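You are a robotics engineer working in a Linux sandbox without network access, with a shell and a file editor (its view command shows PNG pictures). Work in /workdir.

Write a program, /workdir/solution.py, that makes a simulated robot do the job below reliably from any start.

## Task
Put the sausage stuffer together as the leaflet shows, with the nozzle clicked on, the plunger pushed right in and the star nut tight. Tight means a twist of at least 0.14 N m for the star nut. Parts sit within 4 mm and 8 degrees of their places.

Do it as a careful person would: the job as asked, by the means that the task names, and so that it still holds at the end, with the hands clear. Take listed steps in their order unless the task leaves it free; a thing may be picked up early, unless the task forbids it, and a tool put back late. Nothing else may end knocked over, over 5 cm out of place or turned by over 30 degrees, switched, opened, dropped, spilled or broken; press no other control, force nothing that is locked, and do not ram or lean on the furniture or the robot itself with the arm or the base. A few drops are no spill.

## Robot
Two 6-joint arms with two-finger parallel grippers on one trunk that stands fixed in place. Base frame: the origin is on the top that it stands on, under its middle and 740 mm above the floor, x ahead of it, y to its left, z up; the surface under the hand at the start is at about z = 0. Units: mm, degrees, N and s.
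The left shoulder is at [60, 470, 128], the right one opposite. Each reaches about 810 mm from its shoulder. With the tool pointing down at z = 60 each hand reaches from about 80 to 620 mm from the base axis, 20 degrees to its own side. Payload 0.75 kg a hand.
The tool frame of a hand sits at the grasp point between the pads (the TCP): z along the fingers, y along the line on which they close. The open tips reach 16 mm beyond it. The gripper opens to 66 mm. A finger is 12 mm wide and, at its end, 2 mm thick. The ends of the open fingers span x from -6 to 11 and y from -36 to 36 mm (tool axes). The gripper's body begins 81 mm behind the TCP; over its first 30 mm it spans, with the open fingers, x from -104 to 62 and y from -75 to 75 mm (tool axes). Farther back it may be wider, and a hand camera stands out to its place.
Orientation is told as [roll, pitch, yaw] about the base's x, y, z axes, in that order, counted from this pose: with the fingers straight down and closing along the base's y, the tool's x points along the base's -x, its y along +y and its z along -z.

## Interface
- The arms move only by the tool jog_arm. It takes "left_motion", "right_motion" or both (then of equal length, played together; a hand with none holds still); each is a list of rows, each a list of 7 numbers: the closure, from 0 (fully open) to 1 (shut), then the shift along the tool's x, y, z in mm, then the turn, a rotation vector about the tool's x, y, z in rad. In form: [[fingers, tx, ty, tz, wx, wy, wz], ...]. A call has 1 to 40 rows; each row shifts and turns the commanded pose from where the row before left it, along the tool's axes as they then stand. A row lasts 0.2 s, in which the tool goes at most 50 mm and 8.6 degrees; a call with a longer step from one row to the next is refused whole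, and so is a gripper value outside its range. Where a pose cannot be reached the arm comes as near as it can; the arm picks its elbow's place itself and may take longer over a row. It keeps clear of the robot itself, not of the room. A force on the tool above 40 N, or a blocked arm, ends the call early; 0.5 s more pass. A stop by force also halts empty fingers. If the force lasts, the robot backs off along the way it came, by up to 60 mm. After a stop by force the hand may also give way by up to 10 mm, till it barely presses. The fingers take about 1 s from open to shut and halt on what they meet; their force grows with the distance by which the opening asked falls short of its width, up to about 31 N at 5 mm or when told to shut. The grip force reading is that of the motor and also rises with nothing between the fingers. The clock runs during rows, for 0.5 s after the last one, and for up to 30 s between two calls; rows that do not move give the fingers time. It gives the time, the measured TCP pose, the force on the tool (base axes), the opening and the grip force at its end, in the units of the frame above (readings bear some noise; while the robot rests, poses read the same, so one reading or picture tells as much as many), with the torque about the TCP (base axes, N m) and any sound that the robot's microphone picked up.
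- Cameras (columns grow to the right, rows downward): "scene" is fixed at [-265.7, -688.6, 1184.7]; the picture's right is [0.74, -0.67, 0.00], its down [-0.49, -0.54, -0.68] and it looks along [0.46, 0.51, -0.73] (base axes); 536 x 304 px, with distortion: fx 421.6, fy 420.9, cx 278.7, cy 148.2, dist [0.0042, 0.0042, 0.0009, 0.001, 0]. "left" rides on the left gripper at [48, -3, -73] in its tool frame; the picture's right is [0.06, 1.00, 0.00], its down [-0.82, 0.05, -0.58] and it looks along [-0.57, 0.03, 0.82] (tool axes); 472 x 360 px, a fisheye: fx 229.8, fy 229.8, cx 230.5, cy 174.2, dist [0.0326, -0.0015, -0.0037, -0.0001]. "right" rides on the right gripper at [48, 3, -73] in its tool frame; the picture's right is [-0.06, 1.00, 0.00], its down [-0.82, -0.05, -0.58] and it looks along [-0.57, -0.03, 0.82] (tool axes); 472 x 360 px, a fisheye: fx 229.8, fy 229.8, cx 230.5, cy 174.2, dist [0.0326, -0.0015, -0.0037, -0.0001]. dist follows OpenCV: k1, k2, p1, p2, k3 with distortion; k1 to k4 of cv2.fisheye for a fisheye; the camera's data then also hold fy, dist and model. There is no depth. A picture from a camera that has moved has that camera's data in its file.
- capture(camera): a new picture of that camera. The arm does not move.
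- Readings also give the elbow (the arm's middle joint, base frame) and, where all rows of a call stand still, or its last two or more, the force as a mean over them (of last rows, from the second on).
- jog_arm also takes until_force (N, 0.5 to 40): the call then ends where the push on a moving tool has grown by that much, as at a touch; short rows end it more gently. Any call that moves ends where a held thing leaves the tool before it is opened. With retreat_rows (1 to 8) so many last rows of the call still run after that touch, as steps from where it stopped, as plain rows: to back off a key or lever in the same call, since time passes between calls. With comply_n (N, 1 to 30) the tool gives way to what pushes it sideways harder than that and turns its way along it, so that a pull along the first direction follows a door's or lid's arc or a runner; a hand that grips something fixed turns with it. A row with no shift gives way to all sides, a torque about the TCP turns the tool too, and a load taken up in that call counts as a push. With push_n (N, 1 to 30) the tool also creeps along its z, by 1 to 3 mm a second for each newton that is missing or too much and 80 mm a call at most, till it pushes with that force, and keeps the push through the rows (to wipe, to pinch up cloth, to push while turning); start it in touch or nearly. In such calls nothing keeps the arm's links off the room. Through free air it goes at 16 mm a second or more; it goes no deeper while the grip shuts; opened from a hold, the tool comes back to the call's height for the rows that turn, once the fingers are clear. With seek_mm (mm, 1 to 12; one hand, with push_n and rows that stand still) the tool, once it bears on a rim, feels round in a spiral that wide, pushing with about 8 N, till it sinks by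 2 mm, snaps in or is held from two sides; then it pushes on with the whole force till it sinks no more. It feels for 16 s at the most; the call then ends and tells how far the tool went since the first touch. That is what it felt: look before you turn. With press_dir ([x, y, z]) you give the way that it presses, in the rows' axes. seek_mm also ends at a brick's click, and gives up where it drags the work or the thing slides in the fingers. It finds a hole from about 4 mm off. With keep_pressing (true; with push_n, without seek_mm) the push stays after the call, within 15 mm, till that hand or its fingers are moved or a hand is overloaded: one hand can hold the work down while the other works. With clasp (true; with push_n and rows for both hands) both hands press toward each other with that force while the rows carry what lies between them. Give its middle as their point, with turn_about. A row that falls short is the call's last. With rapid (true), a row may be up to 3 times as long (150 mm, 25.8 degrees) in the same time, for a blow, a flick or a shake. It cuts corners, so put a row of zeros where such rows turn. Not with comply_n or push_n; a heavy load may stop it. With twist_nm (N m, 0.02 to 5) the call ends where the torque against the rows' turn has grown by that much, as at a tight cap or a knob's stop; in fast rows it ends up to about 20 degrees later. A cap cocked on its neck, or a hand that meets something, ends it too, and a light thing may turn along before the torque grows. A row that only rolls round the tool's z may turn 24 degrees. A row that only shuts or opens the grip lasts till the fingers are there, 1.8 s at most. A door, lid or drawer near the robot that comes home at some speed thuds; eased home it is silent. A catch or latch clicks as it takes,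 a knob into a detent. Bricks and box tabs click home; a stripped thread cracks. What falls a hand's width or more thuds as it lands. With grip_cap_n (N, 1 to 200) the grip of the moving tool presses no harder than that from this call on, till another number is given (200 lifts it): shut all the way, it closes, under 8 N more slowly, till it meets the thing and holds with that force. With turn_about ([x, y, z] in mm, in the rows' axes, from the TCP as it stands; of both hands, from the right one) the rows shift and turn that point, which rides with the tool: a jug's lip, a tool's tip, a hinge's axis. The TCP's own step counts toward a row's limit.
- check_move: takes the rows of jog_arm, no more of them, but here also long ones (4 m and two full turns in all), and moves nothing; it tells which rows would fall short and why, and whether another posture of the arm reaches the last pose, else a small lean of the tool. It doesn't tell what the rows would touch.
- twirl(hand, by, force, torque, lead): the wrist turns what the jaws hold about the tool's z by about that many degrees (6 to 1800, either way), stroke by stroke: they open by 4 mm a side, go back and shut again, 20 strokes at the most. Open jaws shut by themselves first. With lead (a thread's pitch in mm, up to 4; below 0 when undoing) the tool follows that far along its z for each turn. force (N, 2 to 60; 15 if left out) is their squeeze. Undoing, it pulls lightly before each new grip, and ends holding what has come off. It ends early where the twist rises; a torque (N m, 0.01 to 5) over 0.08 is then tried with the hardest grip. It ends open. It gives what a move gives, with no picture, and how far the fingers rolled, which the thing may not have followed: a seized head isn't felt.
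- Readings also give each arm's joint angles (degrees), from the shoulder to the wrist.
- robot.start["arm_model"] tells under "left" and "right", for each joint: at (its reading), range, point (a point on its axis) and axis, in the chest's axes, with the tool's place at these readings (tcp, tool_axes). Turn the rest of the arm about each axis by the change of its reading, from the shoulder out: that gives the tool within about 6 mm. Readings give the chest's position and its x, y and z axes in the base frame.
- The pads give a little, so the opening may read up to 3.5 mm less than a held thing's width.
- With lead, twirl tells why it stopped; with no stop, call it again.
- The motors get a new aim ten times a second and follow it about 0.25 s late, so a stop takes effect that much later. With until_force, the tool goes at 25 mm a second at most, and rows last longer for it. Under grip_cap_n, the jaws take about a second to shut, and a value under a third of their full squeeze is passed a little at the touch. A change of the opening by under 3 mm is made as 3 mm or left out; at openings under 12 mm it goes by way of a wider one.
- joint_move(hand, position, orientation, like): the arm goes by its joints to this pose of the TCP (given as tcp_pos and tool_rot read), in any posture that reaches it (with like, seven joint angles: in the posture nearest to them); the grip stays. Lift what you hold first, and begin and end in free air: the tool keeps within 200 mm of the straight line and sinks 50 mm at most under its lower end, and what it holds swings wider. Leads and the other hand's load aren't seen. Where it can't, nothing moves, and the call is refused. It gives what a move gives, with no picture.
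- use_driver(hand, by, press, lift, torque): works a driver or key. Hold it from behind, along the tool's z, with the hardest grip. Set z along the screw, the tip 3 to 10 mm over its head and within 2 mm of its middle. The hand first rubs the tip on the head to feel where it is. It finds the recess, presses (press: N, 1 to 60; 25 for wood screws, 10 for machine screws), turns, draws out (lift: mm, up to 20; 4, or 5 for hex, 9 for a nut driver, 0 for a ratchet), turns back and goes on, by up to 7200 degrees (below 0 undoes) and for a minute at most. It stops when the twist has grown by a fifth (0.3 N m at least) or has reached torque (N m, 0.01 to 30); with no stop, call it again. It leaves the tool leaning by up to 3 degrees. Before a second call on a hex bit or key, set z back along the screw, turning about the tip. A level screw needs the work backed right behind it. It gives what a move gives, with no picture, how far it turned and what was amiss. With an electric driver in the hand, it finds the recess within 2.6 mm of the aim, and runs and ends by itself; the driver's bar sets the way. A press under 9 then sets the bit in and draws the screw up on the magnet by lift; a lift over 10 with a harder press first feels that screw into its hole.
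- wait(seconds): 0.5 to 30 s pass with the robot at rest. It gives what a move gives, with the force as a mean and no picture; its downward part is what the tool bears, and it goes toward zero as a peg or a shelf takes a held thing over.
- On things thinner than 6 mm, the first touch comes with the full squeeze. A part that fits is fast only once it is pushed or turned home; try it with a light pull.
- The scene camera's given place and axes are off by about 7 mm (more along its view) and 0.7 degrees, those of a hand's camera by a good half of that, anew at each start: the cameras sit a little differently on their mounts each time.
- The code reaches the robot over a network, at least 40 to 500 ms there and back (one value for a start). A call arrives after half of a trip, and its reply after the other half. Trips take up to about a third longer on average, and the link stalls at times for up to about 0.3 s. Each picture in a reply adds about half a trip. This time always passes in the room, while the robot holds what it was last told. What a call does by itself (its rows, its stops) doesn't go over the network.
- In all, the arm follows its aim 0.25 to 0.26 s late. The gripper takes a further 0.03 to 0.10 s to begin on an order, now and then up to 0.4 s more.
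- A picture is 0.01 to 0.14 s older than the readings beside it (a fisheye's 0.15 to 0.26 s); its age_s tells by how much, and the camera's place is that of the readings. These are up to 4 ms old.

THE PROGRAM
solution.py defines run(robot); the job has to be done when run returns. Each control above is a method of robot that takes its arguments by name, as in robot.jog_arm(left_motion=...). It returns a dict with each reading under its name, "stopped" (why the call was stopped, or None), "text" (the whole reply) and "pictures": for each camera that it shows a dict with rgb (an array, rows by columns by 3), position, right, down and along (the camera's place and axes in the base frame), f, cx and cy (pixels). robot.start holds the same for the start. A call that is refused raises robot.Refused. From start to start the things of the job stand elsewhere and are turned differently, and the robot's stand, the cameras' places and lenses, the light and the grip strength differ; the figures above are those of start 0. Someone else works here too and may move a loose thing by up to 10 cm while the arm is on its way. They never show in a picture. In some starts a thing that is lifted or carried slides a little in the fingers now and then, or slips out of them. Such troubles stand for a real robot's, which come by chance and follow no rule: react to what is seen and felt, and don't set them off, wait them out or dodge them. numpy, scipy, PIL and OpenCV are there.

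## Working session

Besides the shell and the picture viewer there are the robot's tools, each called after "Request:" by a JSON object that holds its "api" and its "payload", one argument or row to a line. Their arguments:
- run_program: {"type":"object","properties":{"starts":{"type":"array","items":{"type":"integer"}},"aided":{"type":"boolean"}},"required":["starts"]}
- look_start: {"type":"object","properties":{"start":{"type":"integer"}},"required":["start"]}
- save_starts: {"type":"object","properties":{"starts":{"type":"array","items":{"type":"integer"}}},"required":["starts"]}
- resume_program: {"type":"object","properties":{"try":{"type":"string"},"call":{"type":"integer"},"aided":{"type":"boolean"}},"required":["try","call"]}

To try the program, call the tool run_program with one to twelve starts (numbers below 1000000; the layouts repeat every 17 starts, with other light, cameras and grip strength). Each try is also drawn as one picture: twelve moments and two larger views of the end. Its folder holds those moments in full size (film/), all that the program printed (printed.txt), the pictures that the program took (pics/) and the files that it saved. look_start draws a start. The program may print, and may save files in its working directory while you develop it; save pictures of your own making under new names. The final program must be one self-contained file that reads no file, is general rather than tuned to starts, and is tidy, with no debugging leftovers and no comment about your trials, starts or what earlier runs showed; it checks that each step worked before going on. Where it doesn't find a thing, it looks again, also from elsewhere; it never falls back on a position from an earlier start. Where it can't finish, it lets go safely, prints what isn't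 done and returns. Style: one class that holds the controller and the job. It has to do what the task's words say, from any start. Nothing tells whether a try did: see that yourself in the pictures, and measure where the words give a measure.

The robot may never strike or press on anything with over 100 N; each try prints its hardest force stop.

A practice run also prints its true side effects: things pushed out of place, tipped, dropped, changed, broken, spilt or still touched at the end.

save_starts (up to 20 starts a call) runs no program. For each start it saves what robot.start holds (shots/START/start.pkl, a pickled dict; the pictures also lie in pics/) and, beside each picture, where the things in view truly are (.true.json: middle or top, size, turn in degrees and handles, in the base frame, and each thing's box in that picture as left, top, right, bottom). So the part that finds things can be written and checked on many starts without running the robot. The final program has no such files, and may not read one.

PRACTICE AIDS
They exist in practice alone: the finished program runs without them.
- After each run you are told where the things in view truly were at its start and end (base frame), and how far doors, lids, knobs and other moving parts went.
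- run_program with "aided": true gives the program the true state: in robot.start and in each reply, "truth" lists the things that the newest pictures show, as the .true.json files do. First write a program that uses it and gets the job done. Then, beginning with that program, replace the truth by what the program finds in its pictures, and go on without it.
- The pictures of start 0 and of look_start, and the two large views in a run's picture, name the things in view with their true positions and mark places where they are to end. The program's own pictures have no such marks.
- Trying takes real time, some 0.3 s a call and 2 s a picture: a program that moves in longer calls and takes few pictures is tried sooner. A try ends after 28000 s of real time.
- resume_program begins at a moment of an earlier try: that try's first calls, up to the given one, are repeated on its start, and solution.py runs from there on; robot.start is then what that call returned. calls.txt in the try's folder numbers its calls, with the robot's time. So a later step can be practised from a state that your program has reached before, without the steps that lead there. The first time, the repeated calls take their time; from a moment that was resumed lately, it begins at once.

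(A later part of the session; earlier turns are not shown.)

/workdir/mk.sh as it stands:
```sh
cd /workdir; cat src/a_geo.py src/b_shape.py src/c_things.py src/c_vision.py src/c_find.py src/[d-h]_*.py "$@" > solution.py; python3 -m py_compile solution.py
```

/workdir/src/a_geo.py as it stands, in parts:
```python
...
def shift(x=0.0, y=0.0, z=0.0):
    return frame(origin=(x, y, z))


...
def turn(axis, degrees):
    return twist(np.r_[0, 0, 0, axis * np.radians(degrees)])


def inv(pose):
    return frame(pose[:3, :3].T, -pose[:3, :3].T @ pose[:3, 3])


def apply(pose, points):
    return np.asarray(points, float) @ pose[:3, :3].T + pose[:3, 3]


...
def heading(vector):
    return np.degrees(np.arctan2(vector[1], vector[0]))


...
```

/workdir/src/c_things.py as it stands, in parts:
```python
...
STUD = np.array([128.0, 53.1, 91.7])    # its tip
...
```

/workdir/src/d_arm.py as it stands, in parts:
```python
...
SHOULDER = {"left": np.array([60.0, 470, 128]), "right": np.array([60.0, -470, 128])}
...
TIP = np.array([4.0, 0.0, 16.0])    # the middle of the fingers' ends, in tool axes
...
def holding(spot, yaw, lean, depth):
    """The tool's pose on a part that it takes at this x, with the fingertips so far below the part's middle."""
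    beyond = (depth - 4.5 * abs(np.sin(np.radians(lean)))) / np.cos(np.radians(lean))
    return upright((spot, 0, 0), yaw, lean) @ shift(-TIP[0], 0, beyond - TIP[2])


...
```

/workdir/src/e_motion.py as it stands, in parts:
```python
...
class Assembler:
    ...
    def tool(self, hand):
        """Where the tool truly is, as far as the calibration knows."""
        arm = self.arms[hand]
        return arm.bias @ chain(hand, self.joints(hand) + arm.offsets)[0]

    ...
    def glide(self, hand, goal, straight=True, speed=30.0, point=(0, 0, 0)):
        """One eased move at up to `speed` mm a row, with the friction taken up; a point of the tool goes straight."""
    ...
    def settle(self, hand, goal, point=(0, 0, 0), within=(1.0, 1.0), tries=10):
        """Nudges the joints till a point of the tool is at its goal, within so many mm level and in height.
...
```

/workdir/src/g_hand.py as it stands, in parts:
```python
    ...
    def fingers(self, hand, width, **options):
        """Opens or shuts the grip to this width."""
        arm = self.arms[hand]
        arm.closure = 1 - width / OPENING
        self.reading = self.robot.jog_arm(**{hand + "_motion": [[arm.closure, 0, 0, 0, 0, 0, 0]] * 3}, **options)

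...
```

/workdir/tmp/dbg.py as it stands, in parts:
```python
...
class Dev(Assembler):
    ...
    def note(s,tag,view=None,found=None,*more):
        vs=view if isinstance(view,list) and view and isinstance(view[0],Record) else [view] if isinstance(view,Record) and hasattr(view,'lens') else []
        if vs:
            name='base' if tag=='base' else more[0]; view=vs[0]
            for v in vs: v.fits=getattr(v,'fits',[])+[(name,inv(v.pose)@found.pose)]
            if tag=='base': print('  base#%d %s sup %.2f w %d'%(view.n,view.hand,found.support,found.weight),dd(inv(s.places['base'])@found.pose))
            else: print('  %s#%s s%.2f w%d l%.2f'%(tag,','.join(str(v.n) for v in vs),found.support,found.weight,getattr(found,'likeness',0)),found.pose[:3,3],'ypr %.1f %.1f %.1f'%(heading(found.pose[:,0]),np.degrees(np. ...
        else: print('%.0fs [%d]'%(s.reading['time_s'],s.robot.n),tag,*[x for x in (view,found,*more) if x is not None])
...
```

```bash
cd /workdir && r=$(ls runs | tail -1); cat runs/$r/dbg.txt | sed 's/  */ /g' | grep -v "open\|sink" | cut -c1-200
```

```text
tip [490.6 13.3 94.2]
781s [595] sunk [-0.1 -0.1 -5.3] yaw -76.8 [-0.02, 1.0, 0.15, 0.05, 0.0, -0.07] [-4.8, 5.8, 6.4] [0.02, -0.06, 0.03] 31.0 [([490.0, 15.0, 101.0], 72.0, 0)]
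[(-60, inf), (-50, np.float64(3.6)), (-40, np.float64(1.8)), (-30, np.float64(1.1)), (-20, np.float64(0.8)), (-10, np.float64(0.6)), (0, np.float64(0.5)), (10, np.float64(0.6)), (20, np.float64(0.8)),
 spot#0 s0.65 w77 l0.93 [491.2 13. 99.4] ypr -76.4 -0.1 -0.1 nut
 spot#1 s0.66 w69 l0.92 [490.9 13.2 99.5] ypr -73.9 -0.1 0.0 nut
796s [607] shut [-0.1 -0.2 -5.2] yaw -6.5 [-0.12, -0.23, -0.04, 0.03, -0.12, -0.02] [-1.0, 1.7, 0.8] [-0.08, -0.02, -0.04] 30.4
800s [609] turned [ 1.2 0.8 -5.5] yaw -86.7 [-0.01, 0.39, 0.1, 0.18, -0.18, -0.13] [-11.1, 10.1, -0.1] [-0.24, -0.21, 0.04] 30.4 [([490.0, 15.0, 100.0], -10.0, 0)]
808s [612] shut [-1.3 -0. -9.6] yaw -6.3 [0.12, 0.3, -0.28, -0.12, -0.05, -0.11] [-5.1, 7.8, -0.1] [-0.12, 0.01, -0.06] 30.8
813s [614] turned [ 1.3 2.1 -10.1] yaw -86.7 [-0.04, 0.06, 0.07, 0.54, -0.31, -0.14] [-11.2, 10.7, 0.1] [-0.01, -0.4, 0.08] 30.8 [([490.0, 15.0, 100.0], -92.0, 0)]
821s [617] shut [ 1. -0.3 -9.2] yaw -6.2 [0.12, -0.03, 0.28, -0.12, -0.12, 0.07] [-5.8, 8.4, 0.0] [-0.3, -0.16, -0.14] 30.9
826s [619] turned [ 1.2 -0.2 -9.5] yaw -87.1 [-0.05, -0.17, 0.51, 0.07, -0.28, 0.26] [-9.0, 6.9, 0.0] [-0.06, -0.36, 0.05] 30.9 [([490.0, 15.0, 100.0], -173.0, 0)]
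834s [622] shut [-0.3 0. -8.9] yaw -6.8 [0.12, 0.55, -0.28, -0.12, 0.12, 0.12] [-5.4, 7.1, 0.3] [-0.17, -0.11, -0.06] 30.4
838s [624] turned [ 1. 1.3 -9. ] yaw -86.4 [-0.06, 0.73, -1.03, 0.35, 0.65, -0.21] [-10.0, 8.9, -0.2] [0.07, -0.35, 0.07] 30.4 [([490.0, 15.0, 100.0], 107.0, 0)]
 spot#2 s0.66 w78 l0.92 [491.7 13.3 98.1] ypr -105.4 0.1 0.1 nut
852s [634] shut [ 1. -0.4 -8.4] yaw -6.5 [-0.05, -0.11, 0.28, -0.12, -0.12, 0.12] [-2.3, 1.8, -0.2] [-0.06, -0.01, -0.04] 30.8
857s [636] turned [ 1.3 -0.2 -8.7] yaw -86.3 [-0.23, 0.48, -0.4, 0.46, 0.35, -0.58] [-8.6, 6.3, 0.7] [-0.11, -0.16, 0.07] 30.8 [([490.0, 15.0, 99.0], 27.0, 0)]
865s [639] shut [ 2.2 -0.2 -9.6] yaw -6.5 [0.12, -0.39, 0.28, -0.12, -0.12, 0.12] [-0.9, 1.1, 2.6] [-0.06, 0.1, -0.04] 30.9
869s [641] turned [ 1.3 -1.1 -9.9] yaw -86.4 [-0.25, 0.84, -1.34, 0.21, 1.3, -0.21] [-6.9, 6.4, 0.5] [-0.09, -0.19, 0.07] 30.9 [([490.0, 15.0, 99.0], -54.0, 0)]
877s [644] shut [ 0.9 -0.2 -14.7] yaw -6.6 [0.12, 0.43, -0.28, -0.01, 0.12, -0.11] [-2.5, 5.4, 0.4] [-0.16, -0.1, -0.03] 30.1
882s [646] turned [ 1.2 0.4 -14.7] yaw -86.4 [-0.19, 0.29, -1.03, 0.36, 0.82, -0.22] [-6.0, 3.7, -1.2] [-0.02, -0.27, 0.1] 30.1 [([490.0, 15.0, 99.0], -132.0, 0)]
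890s [649] shut [ 0.6 -0.2 -9.4] yaw -6.7 [0.12, 0.55, -0.28, -0.06, 0.12, -0.02] [-5.2, 8.7, -0.2] [-0.34, -0.15, -0.11] 30.6
894s [651] turned [ 1.4 0.3 -9.7] yaw -86.7 [-0.14, 0.26, 0.03, 0.33, -0.11, -0.16] [-7.2, 6.9, 0.3] [0.03, -0.26, 0.11] 30.6 [([490.0, 15.0, 98.0], 142.0, 0)]
 spot#3 s0.67 w71 l0.92 [491.8 13. 96.8] ypr -72.4 0.0 -0.0 nut
906s [659] shut [ 1.4 -0.4 -7. ] yaw -6.6 [0.02, 0.19, -0.28, 0.12, 0.12, -0.12] [-7.3, 9.3, 0.2] [-0.26, -0.08, -0.09] 31.0
910s [661] turned [ 1.4 -0.7 -7.6] yaw -86.7 [-0.17, 0.56, -0.15, 0.24, 0.1, -0.1] [-7.8, 7.1, 0.2] [0.03, -0.27, 0.08] 31.0 [([490.0, 15.0, 98.0], 62.0, 0)]
919s [664] shut [ 1.5 -0.2 -10.6] yaw -6.6 [-0.0, 0.24, -0.06, -0.07, 0.1, 0.12] [2.0, -3.3, 6.1] [0.14, 0.26, 0.0] 30.6
923s [666] turned [ 1.6 -0.8 -10.7] yaw -87.2 [-0.1, 0.65, -0.93, -0.05, 0.82, 0.67] [-9.9, 9.4, -0.6] [-0.05, -0.4, 0.11] 30.6 [([490.0, 15.0, 98.0], -19.0, 0)]
931s [669] shut [ 1.4 -0.2 -11.6] yaw -6.3 [-0.07, 0.55, -0.28, -0.12, 0.12, -0.03] [-9.7, 12.6, 0.3] [-0.2, -0.05, -0.07] 30.1
936s [671] turned [ 1.3 -0.3 -11.7] yaw -86.1 [-0.19, 0.83, -1.33, 0.29, 1.08, -0.46] [-8.6, 8.2, -1.1] [-0.17, -0.05, 0.08] 30.1 [([490.0, 15.0, 98.0], -102.0, 0)]
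943s [674] shut [ 1.4 -0.4 -8.8] yaw -6.6 [-0.12, 0.55, -0.28, -0.12, 0.12, 0.12] [-4.9, 7.3, 2.3] [-0.06, 0.0, 0.04] 30.4
948s [676] turned [ 1.2 -0.3 -9.2] yaw -87.0 [-0.11, 0.13, 0.57, 0.15, -0.57, -0.01] [-9.7, 10.7, -0.1] [-0.21, -0.32, 0.08] 30.4 [([490.0, 15.0, 97.0], 168.0, 0)]
 spot#4 s0.60 w59 l0.94 [492.1 13.2 95.4] ypr -91.8 0.2 0.2 nut
960s [684] shut [ 1.5 -0.2 -9.6] yaw -6.5 [-0.12, 0.36, 0.02, 0.12, -0.11, -0.12] [3.3, -6.4, 6.0] [0.12, 0.16, 0.05] 31.0
964s [686] turned [ 1.4 -0.8 -9.5] yaw -86.2 [-0.27, 0.35, 0.21, 0.46, -0.14, -0.85] [-7.9, 5.8, -0.2] [-0.18, -0.21, 0.09] 31.0 [([490.0, 15.0, 97.0], 90.0, 0)]
972s [689] shut [ 2. -0.5 -7.8] yaw -5.9 [0.12, 0.24, 0.28, -0.12, -0.12, 0.12] [-5.7, 8.5, 0.2] [-0.37, -0.05, -0.13] 31.0
977s [691] turned [ 1.3 -1. -8.3] yaw -86.7 [-0.14, 0.54, 0.02, -0.02, -0.02, -0.16] [-10.1, 8.7, 1.0] [-0.11, -0.16, 0.07] 31.0 [([490.0, 15.0, 97.0], 6.0, 0)]
985s [694] shut [ 1.7 -0.4 -9.6] yaw -6.9 [0.12, 0.55, -0.28, -0.12, 0.12, 0.12] [2.1, -4.9, 7.7] [0.15, 0.25, 0.03] 30.6
989s [696] turned [ 1.2 -0.8 -10. ] yaw -86.5 [-0.15, 0.34, 0.21, 0.08, -0.2, -0.47] [-10.1, 8.0, -0.4] [-0.11, -0.17, 0.08] 30.4 [([490.0, 15.0, 96.0], -75.0, 0)]
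998s [699] shut [ 1.8 -0.3 -12. ] yaw -6.6 [0.12, 0.55, -0.28, -0.07, 0.12, -0.01] [-5.3, 8.8, 0.1] [-0.31, -0.07, -0.11] 30.4
1002s [701] turned [ 1.4 -0.6 -12.3] yaw -86.1 [-0.26, 0.65, -0.76, 0.42, 0.65, -0.68] [-8.4, 5.6, 0.2] [-0.16, -0.19, 0.11] 30.4 [([490.0, 15.0, 96.0], -158.0, 0)]
 spot#5 s0.74 w85 l0.93 [491.7 13.2 94.7] ypr -69.6 -0.0 0.1 nut
1020s [716] shut [ 1.2 -0.1 -16.6] yaw -6.7 [0.12, -0.55, -0.28, -0.11, 0.12, 0.12] [3.6, -1.0, -2.6] [-0.11, -0.13, -0.01] 30.9
1024s [718] turned [ 1. -0.3 -16.6] yaw -86.6 [-0.17, 0.31, -0.93, 0.16, 0.8, -0.02] [-4.7, 3.5, -3.9] [-0.11, -0.31, 0.09] 30.9 [([490.0, 15.0, 96.0], 122.0, 0)]
1032s [721] shut [ 0.7 -0.3 -6.9] yaw -6.9 [0.12, 0.55, -0.28, -0.12, 0.12, 0.12] [3.2, -5.3, 5.6] [0.09, 0.22, 0.01] 30.9
1036s [723] turned [ 1.2 -0.3 -7. ] yaw -86.0 [-0.07, 1.19, -0.9, -0.07, 0.62, -0.67] [-7.2, 6.1, 1.3] [-0.16, -0.16, 0.08] 30.9 [([490.0, 15.0, 96.0], 41.0, 0)]
1045s [726] shut [ 0.3 -0.4 -11.3] yaw -6.6 [0.12, 0.55, -0.28, -0.12, 0.12, -0.02] [-7.3, 9.6, -0.3] [-0.12, -0.13, -0.06] 30.4
1049s [728] turned [ 1.3 0.4 -11.3] yaw -86.1 [-0.05, 0.96, -1.15, 0.01, 0.77, -0.46] [-9.1, 7.3, -0.8] [-0.03, -0.1, 0.11] 30.4 [([490.0, 15.0, 95.0], -38.0, 0)]
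1057s [731] shut [ 1.3 -0.1 -11.8] yaw -6.4 [0.12, 0.55, -0.28, -0.12, 0.12, -0.12] [-3.5, 6.2, 0.7] [-0.18, -0.17, -0.02] 31.0
1061s [733] turned [ 1.3 -0.5 -11.9] yaw -86.3 [-0.11, 0.92, -1.18, 0.0, 0.98, -0.22] [-6.1, 3.7, 0.0] [0.01, -0.26, 0.07] 30.9 [([490.0, 15.0, 95.0], -121.0, 0)]
 spot#6 s0.65 w73 l0.96 [491.6 13.2 93.2] ypr -90.4 -0.4 -0.4 nut
1072s [740] shut [ 1.4 -0.2 -11.7] yaw -6.3 [0.12, 0.4, 0.12, -0.12, -0.12, -0.12] [1.8, -0.1, 4.8] [-0.02, 0.15, 0.0] 31.0
1076s [742] turned [ 1.2 -0.2 -11.9] yaw -86.1 [-0.15, 0.77, -0.69, 0.21, 0.54, -0.68] [-7.2, 6.4, -0.2] [-0.15, -0.11, 0.07] 31.0 [([490.0, 15.0, 95.0], 160.0, 0)]
1084s [745] shut [ 0.8 -0.3 -11.4] yaw -6.4 [0.12, 0.55, -0.28, -0.12, 0.12, 0.12] [2.7, -3.8, 6.3] [0.05, 0.27, 0.08] 30.4
1088s [747] turned [ 1.2 -0.1 -11.7] yaw -86.0 [-0.05, 1.2, -1.53, -0.15, 1.19, -0.39] [-7.8, 6.5, 0.5] [0.03, 0.05, 0.08] 30.4 [([490.0, 15.0, 95.0], 80.0, 0)]
1096s [750] shut [ 1.7 -0.3 -11.2] yaw -6.0 [0.05, 0.37, 0.28, -0.12, -0.12, -0.12] [-4.9, 6.7, 1.6] [-0.05, 0.03, -0.06] 30.9
1100s [752] turned [ 1.3 -1. -11.6] yaw -85.9 [-0.12, 1.18, -1.45, -0.1, 1.32, -0.58] [-9.0, 7.4, 0.0] [0.05, 0.03, 0.07] 30.8 [([490.0, 15.0, 94.0], -3.0, 0)]
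1108s [755] shut [ 0.7 -0.3 -11.6] yaw -6.6 [-0.01, 0.55, -0.28, 0.02, 0.12, -0.12] [-4.8, 6.8, 0.6] [-0.1, 0.0, -0.08] 31.0
1112s [757] turned [ 1.3 0.1 -11.6] yaw -86.0 [-0.16, 0.72, -0.37, 0.34, 0.24, -0.89] [-10.9, 10.1, -0.4] [-0.1, -0.17, 0.07] 31.0 [([490.0, 15.0, 94.0], -82.0, 0)]
 spot#7 s0.69 w67 l0.94 [491.6 13.3 92.2] ypr -114.8 0.2 0.0 nut
1129s [772] shut [ 1.9 -0.4 -8.6] yaw -6.7 [-0.12, -0.34, 0.28, -0.12, -0.12, 0.12] [5.2, -6.6, 0.2] [0.15, 0.09, 0.06] 30.4
1134s [774] turned [ 1.3 -1.1 -8.8] yaw -86.3 [-0.01, 1.11, -0.77, -0.42, 0.65, -0.19] [-9.3, 7.8, 0.7] [-0.17, -0.19, 0.09] 30.4 [([490.0, 15.0, 94.0], -163.0, 0)]
1141s [777] shut [ 1.1 -0.5 -9.7] yaw -6.2 [0.12, 0.55, -0.26, -0.12, 0.04, -0.12] [-4.3, 5.1, 1.4] [-0.01, 0.02, -0.02] 30.8
1146s [779] turned [ 1.1 -0.6 -10. ] yaw -85.3 [-0.15, 1.62, -1.85, 0.02, 1.52, -1.21] [-7.7, 6.4, 0.2] [-0.1, 0.13, 0.1] 30.8 [([490.0, 15.0, 93.0], 116.0, 0)]
1153s [782] shut [ 1.7 -0.5 -10.8] yaw -5.1 [0.1, 0.32, 0.28, -0.11, -0.12, -0.12] [-5.7, 8.1, -0.2] [-0.28, -0.21, -0.06] 31.0
1157s [784] turned [ 1.3 -1.2 -11.3] yaw -85.7 [-0.22, 0.43, 0.38, 0.29, -0.15, -1.42] [-9.3, 8.8, -0.6] [-0.06, -0.2, 0.19] 30.9 [([490.0, 15.0, 93.0], 71.0, 0)]
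1164s [787] shut [ 1.4 -0.3 -12.3] yaw -5.7 [0.12, 0.52, 0.05, -0.12, -0.12, -0.12] [-0.5, -0.9, 2.9] [0.01, 0.13, 0.07] 30.4
1169s [789] turned [ 1.1 -0.9 -12.5] yaw -85.4 [-0.16, 0.55, -0.06, 0.12, 0.15, -1.52] [-8.8, 8.3, 0.4] [0.02, -0.24, 0.23] 30.9 [([490.0, 15.0, 93.0], 71.0, 0)]
 spot#8 s0.67 w71 l0.92 [490.7 13. 92.1] ypr -76.4 -0.0 -0.0 nut
1185s [803] shut [ -0.4 -0.3 -11.2] yaw -6.5 [-0.03, 0.15, 0.05, 0.12, -0.05, -0.12] [0.1, 1.0, -1.2] [-0.11, -0.11, 0.0] 30.4
1189s [805] turned [ 1. 1.6 -8.9] yaw -85.5 [0.01, 1.01, -0.32, 0.35, -0.11, -1.39] [-11.3, 9.4, -7.1] [-0.03, -0.19, 0.3] 30.9 [([490.0, 15.0, 93.0], 71.0, 0)]
1196s [808] shut [-0.4 -0.4 -5.7] yaw -5.6 [0.12, 0.55, 0.28, -0.12, -0.12, -0.12] [-5.0, 5.3, 0.6] [-0.21, 0.02, -0.07] 30.3
1201s [810] turned [ 1.3 -1.4 -5.6] yaw -85.2 [-0.04, 1.0, 0.15, -0.1, 0.1, -1.72] [-1.7, 1.9, 3.5] [0.03, -0.01, 0.23] 30.9 [([490.0, 15.0, 93.0], 71.0, 0)]
1208s [813] shut [ 0.5 -0.4 -10. ] yaw -5.1 [0.12, -0.4, 0.28, -0.11, -0.12, -0.12] [-5.9, 7.5, 0.2] [-0.19, 0.02, -0.03] 30.4
1212s [815] turned [ 1.3 -2.2 -13.7] yaw -85.7 [-0.17, -0.01, 0.73, 0.12, -0.08, -1.32] [-8.5, 6.7, 3.2] [-0.08, -0.2, 0.24] 30.8 [([490.0, 15.0, 93.0], 71.0, 0)]
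1220s [818] shut [ 2.8 -0.6 -15. ] yaw -5.5 [0.12, -0.46, 0.28, -0.12, -0.12, -0.12] [-7.9, 10.8, -0.1] [-0.31, -0.11, -0.16] 30.3
1224s [820] turned [ 1. -0.5 -18.2] yaw -85.7 [-0.03, 0.44, -0.94, -0.08, 0.99, -0.83] [-8.6, 6.0, -0.7] [-0.02, -0.26, 0.21] 30.8 [([490.0, 15.0, 93.0], 71.0, 0)]
 spot#9 s0.63 w57 l0.91 [490.7 13. 92.6] ypr -74.0 -0.0 0.1 nut
1241s [835] shut [ -0.4 -0. -12.8] yaw -7.0 [0.12, -0.38, 0.07, -0.12, 0.08, 0.12] [-0.2, -0.6, -0.8] [-0.12, -0.07, -0.02] 30.4
1245s [837] turned [ 1. 1.4 -12.4] yaw -86.1 [0.13, 0.5, -0.14, -0.08, -0.18, -0.61] [-10.6, 9.1, -0.6] [-0.02, -0.22, 0.2] 30.9 [([490.0, 15.0, 93.0], 71.0, 0)]
1252s [840] shut [ 1.2 -0.5 -8.9] yaw -6.4 [0.12, 0.55, -0.28, -0.05, 0.12, 0.02] [-4.6, 7.0, -0.7] [-0.08, -0.13, 0.02] 30.4
1257s [842] turned [ 1. 0.8 -10.8] yaw -85.7 [0.17, 1.15, -1.15, -0.4, 0.74, -0.67] [-8.0, 7.7, -0.1] [-0.03, -0.26, 0.24] 30.9 [([490.0, 15.0, 93.0], 71.0, 0)]
1264s [845] shut [ 0.3 -0.3 -11.4] yaw -5.9 [0.12, 0.55, -0.28, -0.11, 0.12, -0.12] [-4.4, 5.7, 1.0] [-0.03, 0.04, -0.04] 30.4
1269s [847] turned [ 1. 1.7 -12.3] yaw -85.4 [0.16, 1.1, -1.22, -0.17, 0.65, -0.99] [-9.1, 8.1, -1.3] [-0.04, -0.2, 0.24] 30.9 [([490.0, 15.0, 93.0], 71.0, 0)]
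1276s [850] shut [ 1.1 -0.4 -13. ] yaw -5.5 [0.12, -0.04, 0.28, -0.12, -0.12, -0.12] [-4.7, 7.7, 0.1] [-0.13, -0.13, -0.07] 30.4
1281s [852] turned [ 1.1 0.6 -15. ] yaw -85.3 [0.07, 0.46, -0.43, -0.07, 0.3, -1.33] [-9.1, 7.5, 0.5] [-0.07, -0.24, 0.29] 30.9 [([490.0, 15.0, 93.0], 71.0, 0)]
 spot#10 s0.69 w74 l0.92 [490.6 13.2 92.3] ypr -74.5 -0.1 0.0 nut
1294s [862] shut [ -1. -0. -12.7] yaw -6.9 [-0.12, 0.15, -0.28, -0.0, 0.12, -0.12] [6.8, -7.6, -0.1] [0.36, -0.14, 0.18] 30.4
1298s [864] turned [ 0.4 8.7 -10.4] yaw -84.8 [0.42, 1.68, -1.7, 0.54, -0.34, -1.81] [-14.7, 15.3, -5.0] [0.09, -0.11, 0.31] 29.8 [([490.0, 15.0, 93.0], 71.0, 0)]
1305s [867] shut [-2.6 -0.1 -5. ] yaw -5.2 [0.12, 0.55, 0.28, -0.01, -0.12, -0.12] [-3.0, 4.1, -0.1] [-0.23, -0.22, -0.07] 30.1
1310s [869] turned [ 1. 2.5 -3.9] yaw -85.4 [0.24, 1.47, -0.37, -0.14, -0.31, -1.34] [-10.7, 8.9, 1.8] [0.0, -0.16, 0.31] 30.4 [([490.0, 15.0, 93.0], 71.0, 0)]
1317s [872] shut [-0.3 -0.3 -4.8] yaw -5.1 [0.12, 0.55, 0.28, -0.05, -0.12, -0.12] [-4.3, 4.4, 0.9] [-0.16, -0.2, 0.04] 30.1
1322s [874] turned [ 1.2 1.5 -3.9] yaw -85.4 [0.18, 1.15, 0.28, -0.1, -0.61, -1.5] [-12.0, 10.5, 2.6] [0.0, -0.22, 0.33] 30.6 [([490.0, 15.0, 93.0], 71.0, 0)]
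1329s [877] shut [ 0.4 -0.6 -4.2] yaw -5.6 [0.12, 0.54, 0.28, -0.12, -0.12, 0.02] [-4.8, 7.9, 0.3] [-0.34, -0.03, -0.07] 30.3
1333s [879] turned [ 1.2 0.2 -3.1] yaw -85.4 [0.11, 1.64, -0.57, -0.24, 0.34, -1.26] [-11.9, 9.5, 4.9] [-0.02, -0.17, 0.32] 30.4 [([490.0, 15.0, 93.0], 71.0, 0)]
cpu 6.72
```

```bash
cd /workdir && sed -n '185,192p' runs/022_start2/calls.txt | cut -c1-150; grep -n "^77[0-9]" runs/022_start2/calls.txt | cut -c1-100 | head; cat > tmp/x6.py <<'E'
def tr(a,tag='',cam='right'):
    r=a.robot.capture(camera=cam)
    t=r.get('truth'); t=t['things'] if isinstance(t,dict) else t
    return [ (x['centre'][2],x['yaw']) for x in t if 'nut' in x['name']]
def script(a):
    hand='left'; arm=a.arms[hand]; w='right'
    tip=apply(a.places['base'],STUD); face=heading(tip-SHOULDER[hand])
    hold=holding(0,0,25,5); arm.grip=inv(hold); arm.load=None; arm.bias=np.eye(4)
    arm.lag=np.array([-0.01, 1.11, -0.77, -0.42, 0.65, -0.19]); arm.closure=1
    def st(tag,*more):
        p=a.tool(hand)@arm.grip
        a.note(tag,p[:3,3]-centre,'yaw %.1f'%heading(p[:,0]),arm.lag.round(2).tolist(),a.reading[hand+'_torque'],a.reading[hand+'_grip_width'],*more)
    centre=np.array([491.6,13.3,92.5])
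    pose=lambda s: shift(*centre)@turn(Z,face+s)@hold
    for k in range(3):
        a.fingers(hand,42); arm.touching=False
        a.glide(hand,pose(35),speed=21,point=arm.grip[:3,3]); a.settle(hand,pose(35),TIP,(1,1))
        a.fingers(hand,0); st('shut',tr(a)); arm.touching=True
        for s in (range(25,-36,-10) if k==0 else range(30,-26,-5) if k==1 else (25,15)):
            a.glide(hand,pose(s),speed=21,point=arm.grip[:3,3]); st('fwd',tr(a))
    for s in (17,19,21,23,25,27,30,35,40):
        a.glide(hand,pose(s),speed=21,point=arm.grip[:3,3]); st('back',tr(a))
E
sh mk.sh tmp/state.py tmp/dbg.py tmp/x6.py
```

```text
185 282.7 s jog_arm
186 283.5 s jog_arm
187 284.2 s jog_arm
188 285.0 s jog_arm
189 285.8 s jog_arm
190 287.0 s jog_arm
191 288.4 s jog_arm
192 290.9 s jog_arm
770:770 1127.2 s jog_arm
771:771 1128.0 s jog_arm
772:772 1129.4 s jog_arm
773:773 1133.8 s jog_arm
774:774 1133.8 s capture
775:775 1135.2 s jog_arm
776:776 1139.7 s jog_arm
777:777 1141.2 s jog_arm
778:778 1145.7 s jog_arm
779:779 1145.7 s capture
```

Request:
{"api": "resume_program", "payload": {
  "try": "022_start2",
  "call": 773,
  "aided": true
}}

```text
start 2: the program ran to its end; ended at 1200 s after 86 calls; force stops 0; side effects: st nut is still touched; picture: runs/023_start2/film.png
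truly, at the start (base frame, mm): stuffer barrel middle [192.0, 253.0, 42.0], turned 30.0 degrees; plunger middle [279.0, -96.0, 33.0], turned -53.0 degrees; stuffer lever middle [455.0, -230.0, 8.0], turned -106.0 degrees; sausage nozzle middle [327.0, 401.0, 30.0], turned -75.0 degrees; star nut middle [550.0, 393.0, 11.0], turned -100.0 degrees; barrel rest middle [188.0, 253.0, 15.0], turned -60.0 degrees; nozzle rest middle [330.0, 397.0, 13.0], turned -55.0 degrees; leaflet middle [691.0, 198.0, 133.0], turned -92.0 degrees
truly, at the end (base frame, mm): stuffer barrel middle [419.0, 219.0, 68.0], turned -1.0 degrees; plunger middle [420.0, 158.0, 68.0], turned -90.0 degrees; stuffer lever middle [401.0, 79.0, 78.0], turned 144.0 degrees; sausage nozzle middle [419.0, 326.0, 69.0], turned -164.0 degrees; star nut middle [490.0, 15.0, 93.0], turned 95.0 degrees; lever rest middle [496.0, -181.0, 8.0], turned -160.0 degrees; plunger rest middle [275.0, -90.0, 14.0], turned -53.0 degrees; leaflet middle [691.0, 198.0, 133.0], turned -92.0 degrees; barrel rest middle [188.0, 253.0, 15.0], turned -60.0 degrees; nozzle rest middle [330.0, 397.0, 13.0], turned -55.0 degrees
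```

```bash
cd /workdir && r=$(ls runs | tail -1); cat runs/$r/dbg.txt | sed 's/  */ /g' | cut -c1-200
```

```text
1149s [601] shut [ 0.4 -0.3 4.3] yaw -11.8 [0.03, 0.44, 0.28, 0.12, -0.12, 0.07] [0.06, 0.09, 0.04] 31.0 [(94.0, -163.0)]
1150s [603] fwd [ 0.3 -0.1 4.1] yaw -21.3 [-0.18, -0.51, 0.93, 0.32, -0.75, -0.43] [0.25, 0.0, 0.09] 31.0 [(94.0, -173.0)]
1151s [605] fwd [ 0.3 -0.3 4. ] yaw -31.5 [-0.16, -0.38, 0.66, 0.24, -0.46, -0.34] [0.32, 0.06, 0.09] 31.0 [(94.0, 177.0)]
1152s [607] fwd [ 0.3 -0.4 3.8] yaw -41.6 [-0.12, -0.37, 0.61, 0.1, -0.39, -0.18] [0.26, -0.01, 0.06] 31.0 [(94.0, 167.0)]
1154s [609] fwd [ 0.2 -0.3 4.2] yaw -51.2 [-0.22, 0.83, -0.06, 0.47, -0.06, -0.76] [-0.11, -0.08, 0.07] 31.0 [(94.0, 158.0)]
1155s [611] fwd [ 0.3 -0.2 3.8] yaw -61.4 [-0.15, 0.79, -0.06, 0.26, -0.06, -0.53] [-0.15, -0.13, 0.04] 31.0 [(93.0, 148.0)]
1156s [613] fwd [ 0.2 -0.4 4.1] yaw -71.2 [-0.15, 0.74, 0.1, 0.23, -0.16, -0.78] [-0.09, -0.05, 0.05] 31.0 [(93.0, 138.0)]
1158s [615] fwd [ 0.1 -0.1 4.2] yaw -81.7 [-0.08, 0.61, 0.38, 0.07, -0.49, -0.31] [-0.06, -0.14, 0.08] 31.0 [(93.0, 127.0)]
1166s [620] shut [ 0.2 -0.3 0.5] yaw -11.1 [0.0, 0.33, 0.28, 0.12, -0.12, -0.12] [0.1, 0.21, 0.08] 30.4 [(93.0, 127.0)]
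1167s [622] fwd [-0. -0.1 0.4] yaw -16.8 [-0.18, -0.62, 0.47, 0.25, -0.3, 0.03] [0.31, 0.0, 0.09] 30.4 [(93.0, 121.0)]
1168s [624] fwd [-0. -0. 0.3] yaw -22.0 [-0.16, -0.24, -0.31, 0.28, 0.45, 0.08] [0.42, 0.05, 0.08] 30.4 [(93.0, 116.0)]
1170s [626] fwd [ 0.3 -0.2 0.2] yaw -26.8 [-0.15, -0.52, 0.21, 0.28, 0.04, -0.12] [0.26, -0.05, 0.08] 30.4 [(93.0, 111.0)]
1171s [628] fwd [ 0.3 -0.2 0.2] yaw -31.8 [-0.19, -0.46, 0.09, 0.41, 0.17, -0.12] [0.22, -0.16, 0.05] 30.4 [(93.0, 106.0)]
1172s [630] fwd [ 0.4 -0.2 0.3] yaw -36.9 [-0.13, -0.71, 0.64, 0.19, -0.37, 0.14] [0.22, -0.18, 0.04] 30.4 [(93.0, 101.0)]
1173s [632] fwd [ 0.4 -0.2 0.2] yaw -42.0 [-0.1, -0.35, -0.15, 0.14, 0.46, 0.2] [0.39, 0.01, 0.09] 30.4 [(93.0, 96.0)]
1174s [634] fwd [ 0.2 -0.2 0.2] yaw -46.8 [-0.15, 0.6, -0.36, 0.24, 0.29, -0.04] [0.01, -0.48, 0.09] 30.4 [(93.0, 91.0)]
1175s [636] fwd [ 0.3 -0.2 0.3] yaw -51.7 [-0.12, 0.66, -0.5, 0.13, 0.44, -0.13] [0.2, -0.38, 0.15] 30.4 [(93.0, 86.0)]
1177s [638] fwd [ 0. -0. 0.2] yaw -56.2 [-0.19, 0.72, -0.6, 0.35, 0.48, -0.72] [0.01, -0.29, 0.22] 30.4 [(93.0, 81.0)]
1178s [640] fwd [ 0.1 -0.1 0.2] yaw -61.4 [-0.09, 0.64, -0.44, 0.03, 0.3, -0.33] [-0.06, -0.47, 0.25] 30.4 [(93.0, 76.0)]
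1179s [642] fwd [ 0.2 -0.3 0.2] yaw -65.9 [-0.1, 1.01, -1.24, -0.05, 1.19, -0.74] [0.07, -0.23, 0.3] 30.4 [(93.0, 72.0)]
1180s [644] fwd [ 0.3 -0.7 0.1] yaw -69.4 [-0.06, 0.85, -0.98, -0.22, 1.01, -2.28] [-0.07, -0.15, 0.46] 30.8 [(93.0, 71.0)]
1188s [651] shut [-0.6 -0. 0.4] yaw -11.9 [-0.12, -0.34, -0.28, 0.02, 0.12, 0.12] [0.0, -0.1, 0.03] 30.8 [(93.0, 72.0)]
1190s [653] fwd [ 1. -0.4 0.2] yaw -20.3 [-0.16, -0.58, 0.27, 0.44, 0.14, -1.72] [0.24, 0.05, 0.29] 31.0 [(93.0, 71.0)]
1191s [655] fwd [ 0. -0.1 0. ] yaw -31.4 [-0.12, -0.53, 0.23, 0.14, -0.05, -0.44] [0.42, -0.05, 0.28] 30.4 [(93.0, 71.0)]
1192s [657] back [ 0.1 -0.2 0.2] yaw -30.6 [0.16, 0.83, -0.84, -0.25, 0.76, 1.05] [-0.48, -0.04, -0.3] 30.4 [(93.0, 72.0)]
1193s [659] back [ 0.1 -0.1 0.3] yaw -28.9 [0.18, 0.89, -0.93, -0.3, 0.84, 1.46] [-0.29, 0.05, -0.28] 30.4 [(93.0, 74.0)]
1194s [661] back [ 0.3 -0.2 0.2] yaw -27.0 [0.23, 0.58, -0.29, -0.48, 0.24, 1.69] [-0.35, -0.15, -0.31] 30.4 [(93.0, 76.0)]
1195s [663] back [ 0.3 -0.2 0.2] yaw -25.0 [0.16, 0.89, -0.98, -0.17, 0.93, 1.49] [-0.3, 0.09, -0.33] 30.4 [(93.0, 78.0)]
1196s [665] back [ 0.3 -0.1 0.2] yaw -23.4 [0.26, 1.0, -1.15, -0.47, 1.08, 2.01] [-0.08, 0.04, -0.25] 30.4 [(93.0, 79.0)]
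1196s [667] back [ 0.3 -0.1 0.2] yaw -21.2 [0.17, 1.18, -1.57, -0.1, 1.47, 1.94] [0.0, -0.01, -0.23] 30.4 [(93.0, 81.0)]
1198s [669] back [ 0.1 -0.1 0.1] yaw -18.3 [0.21, 0.95, -1.06, -0.35, 0.94, 1.73] [-0.22, -0.23, -0.24] 30.4 [(93.0, 84.0)]
1199s [671] back [ 0. -0.2 0.1] yaw -12.8 [0.16, 0.82, -0.8, -0.23, 0.66, 1.25] [-0.16, -0.22, -0.21] 30.4 [(93.0, 90.0)]
1200s [673] back [ 0.1 -0.4 0.3] yaw -8.2 [0.12, 1.21, -1.6, -0.06, 1.35, 1.33] [0.12, -0.07, -0.18] 30.4 [(93.0, 94.0)]
cpu 0.99
```

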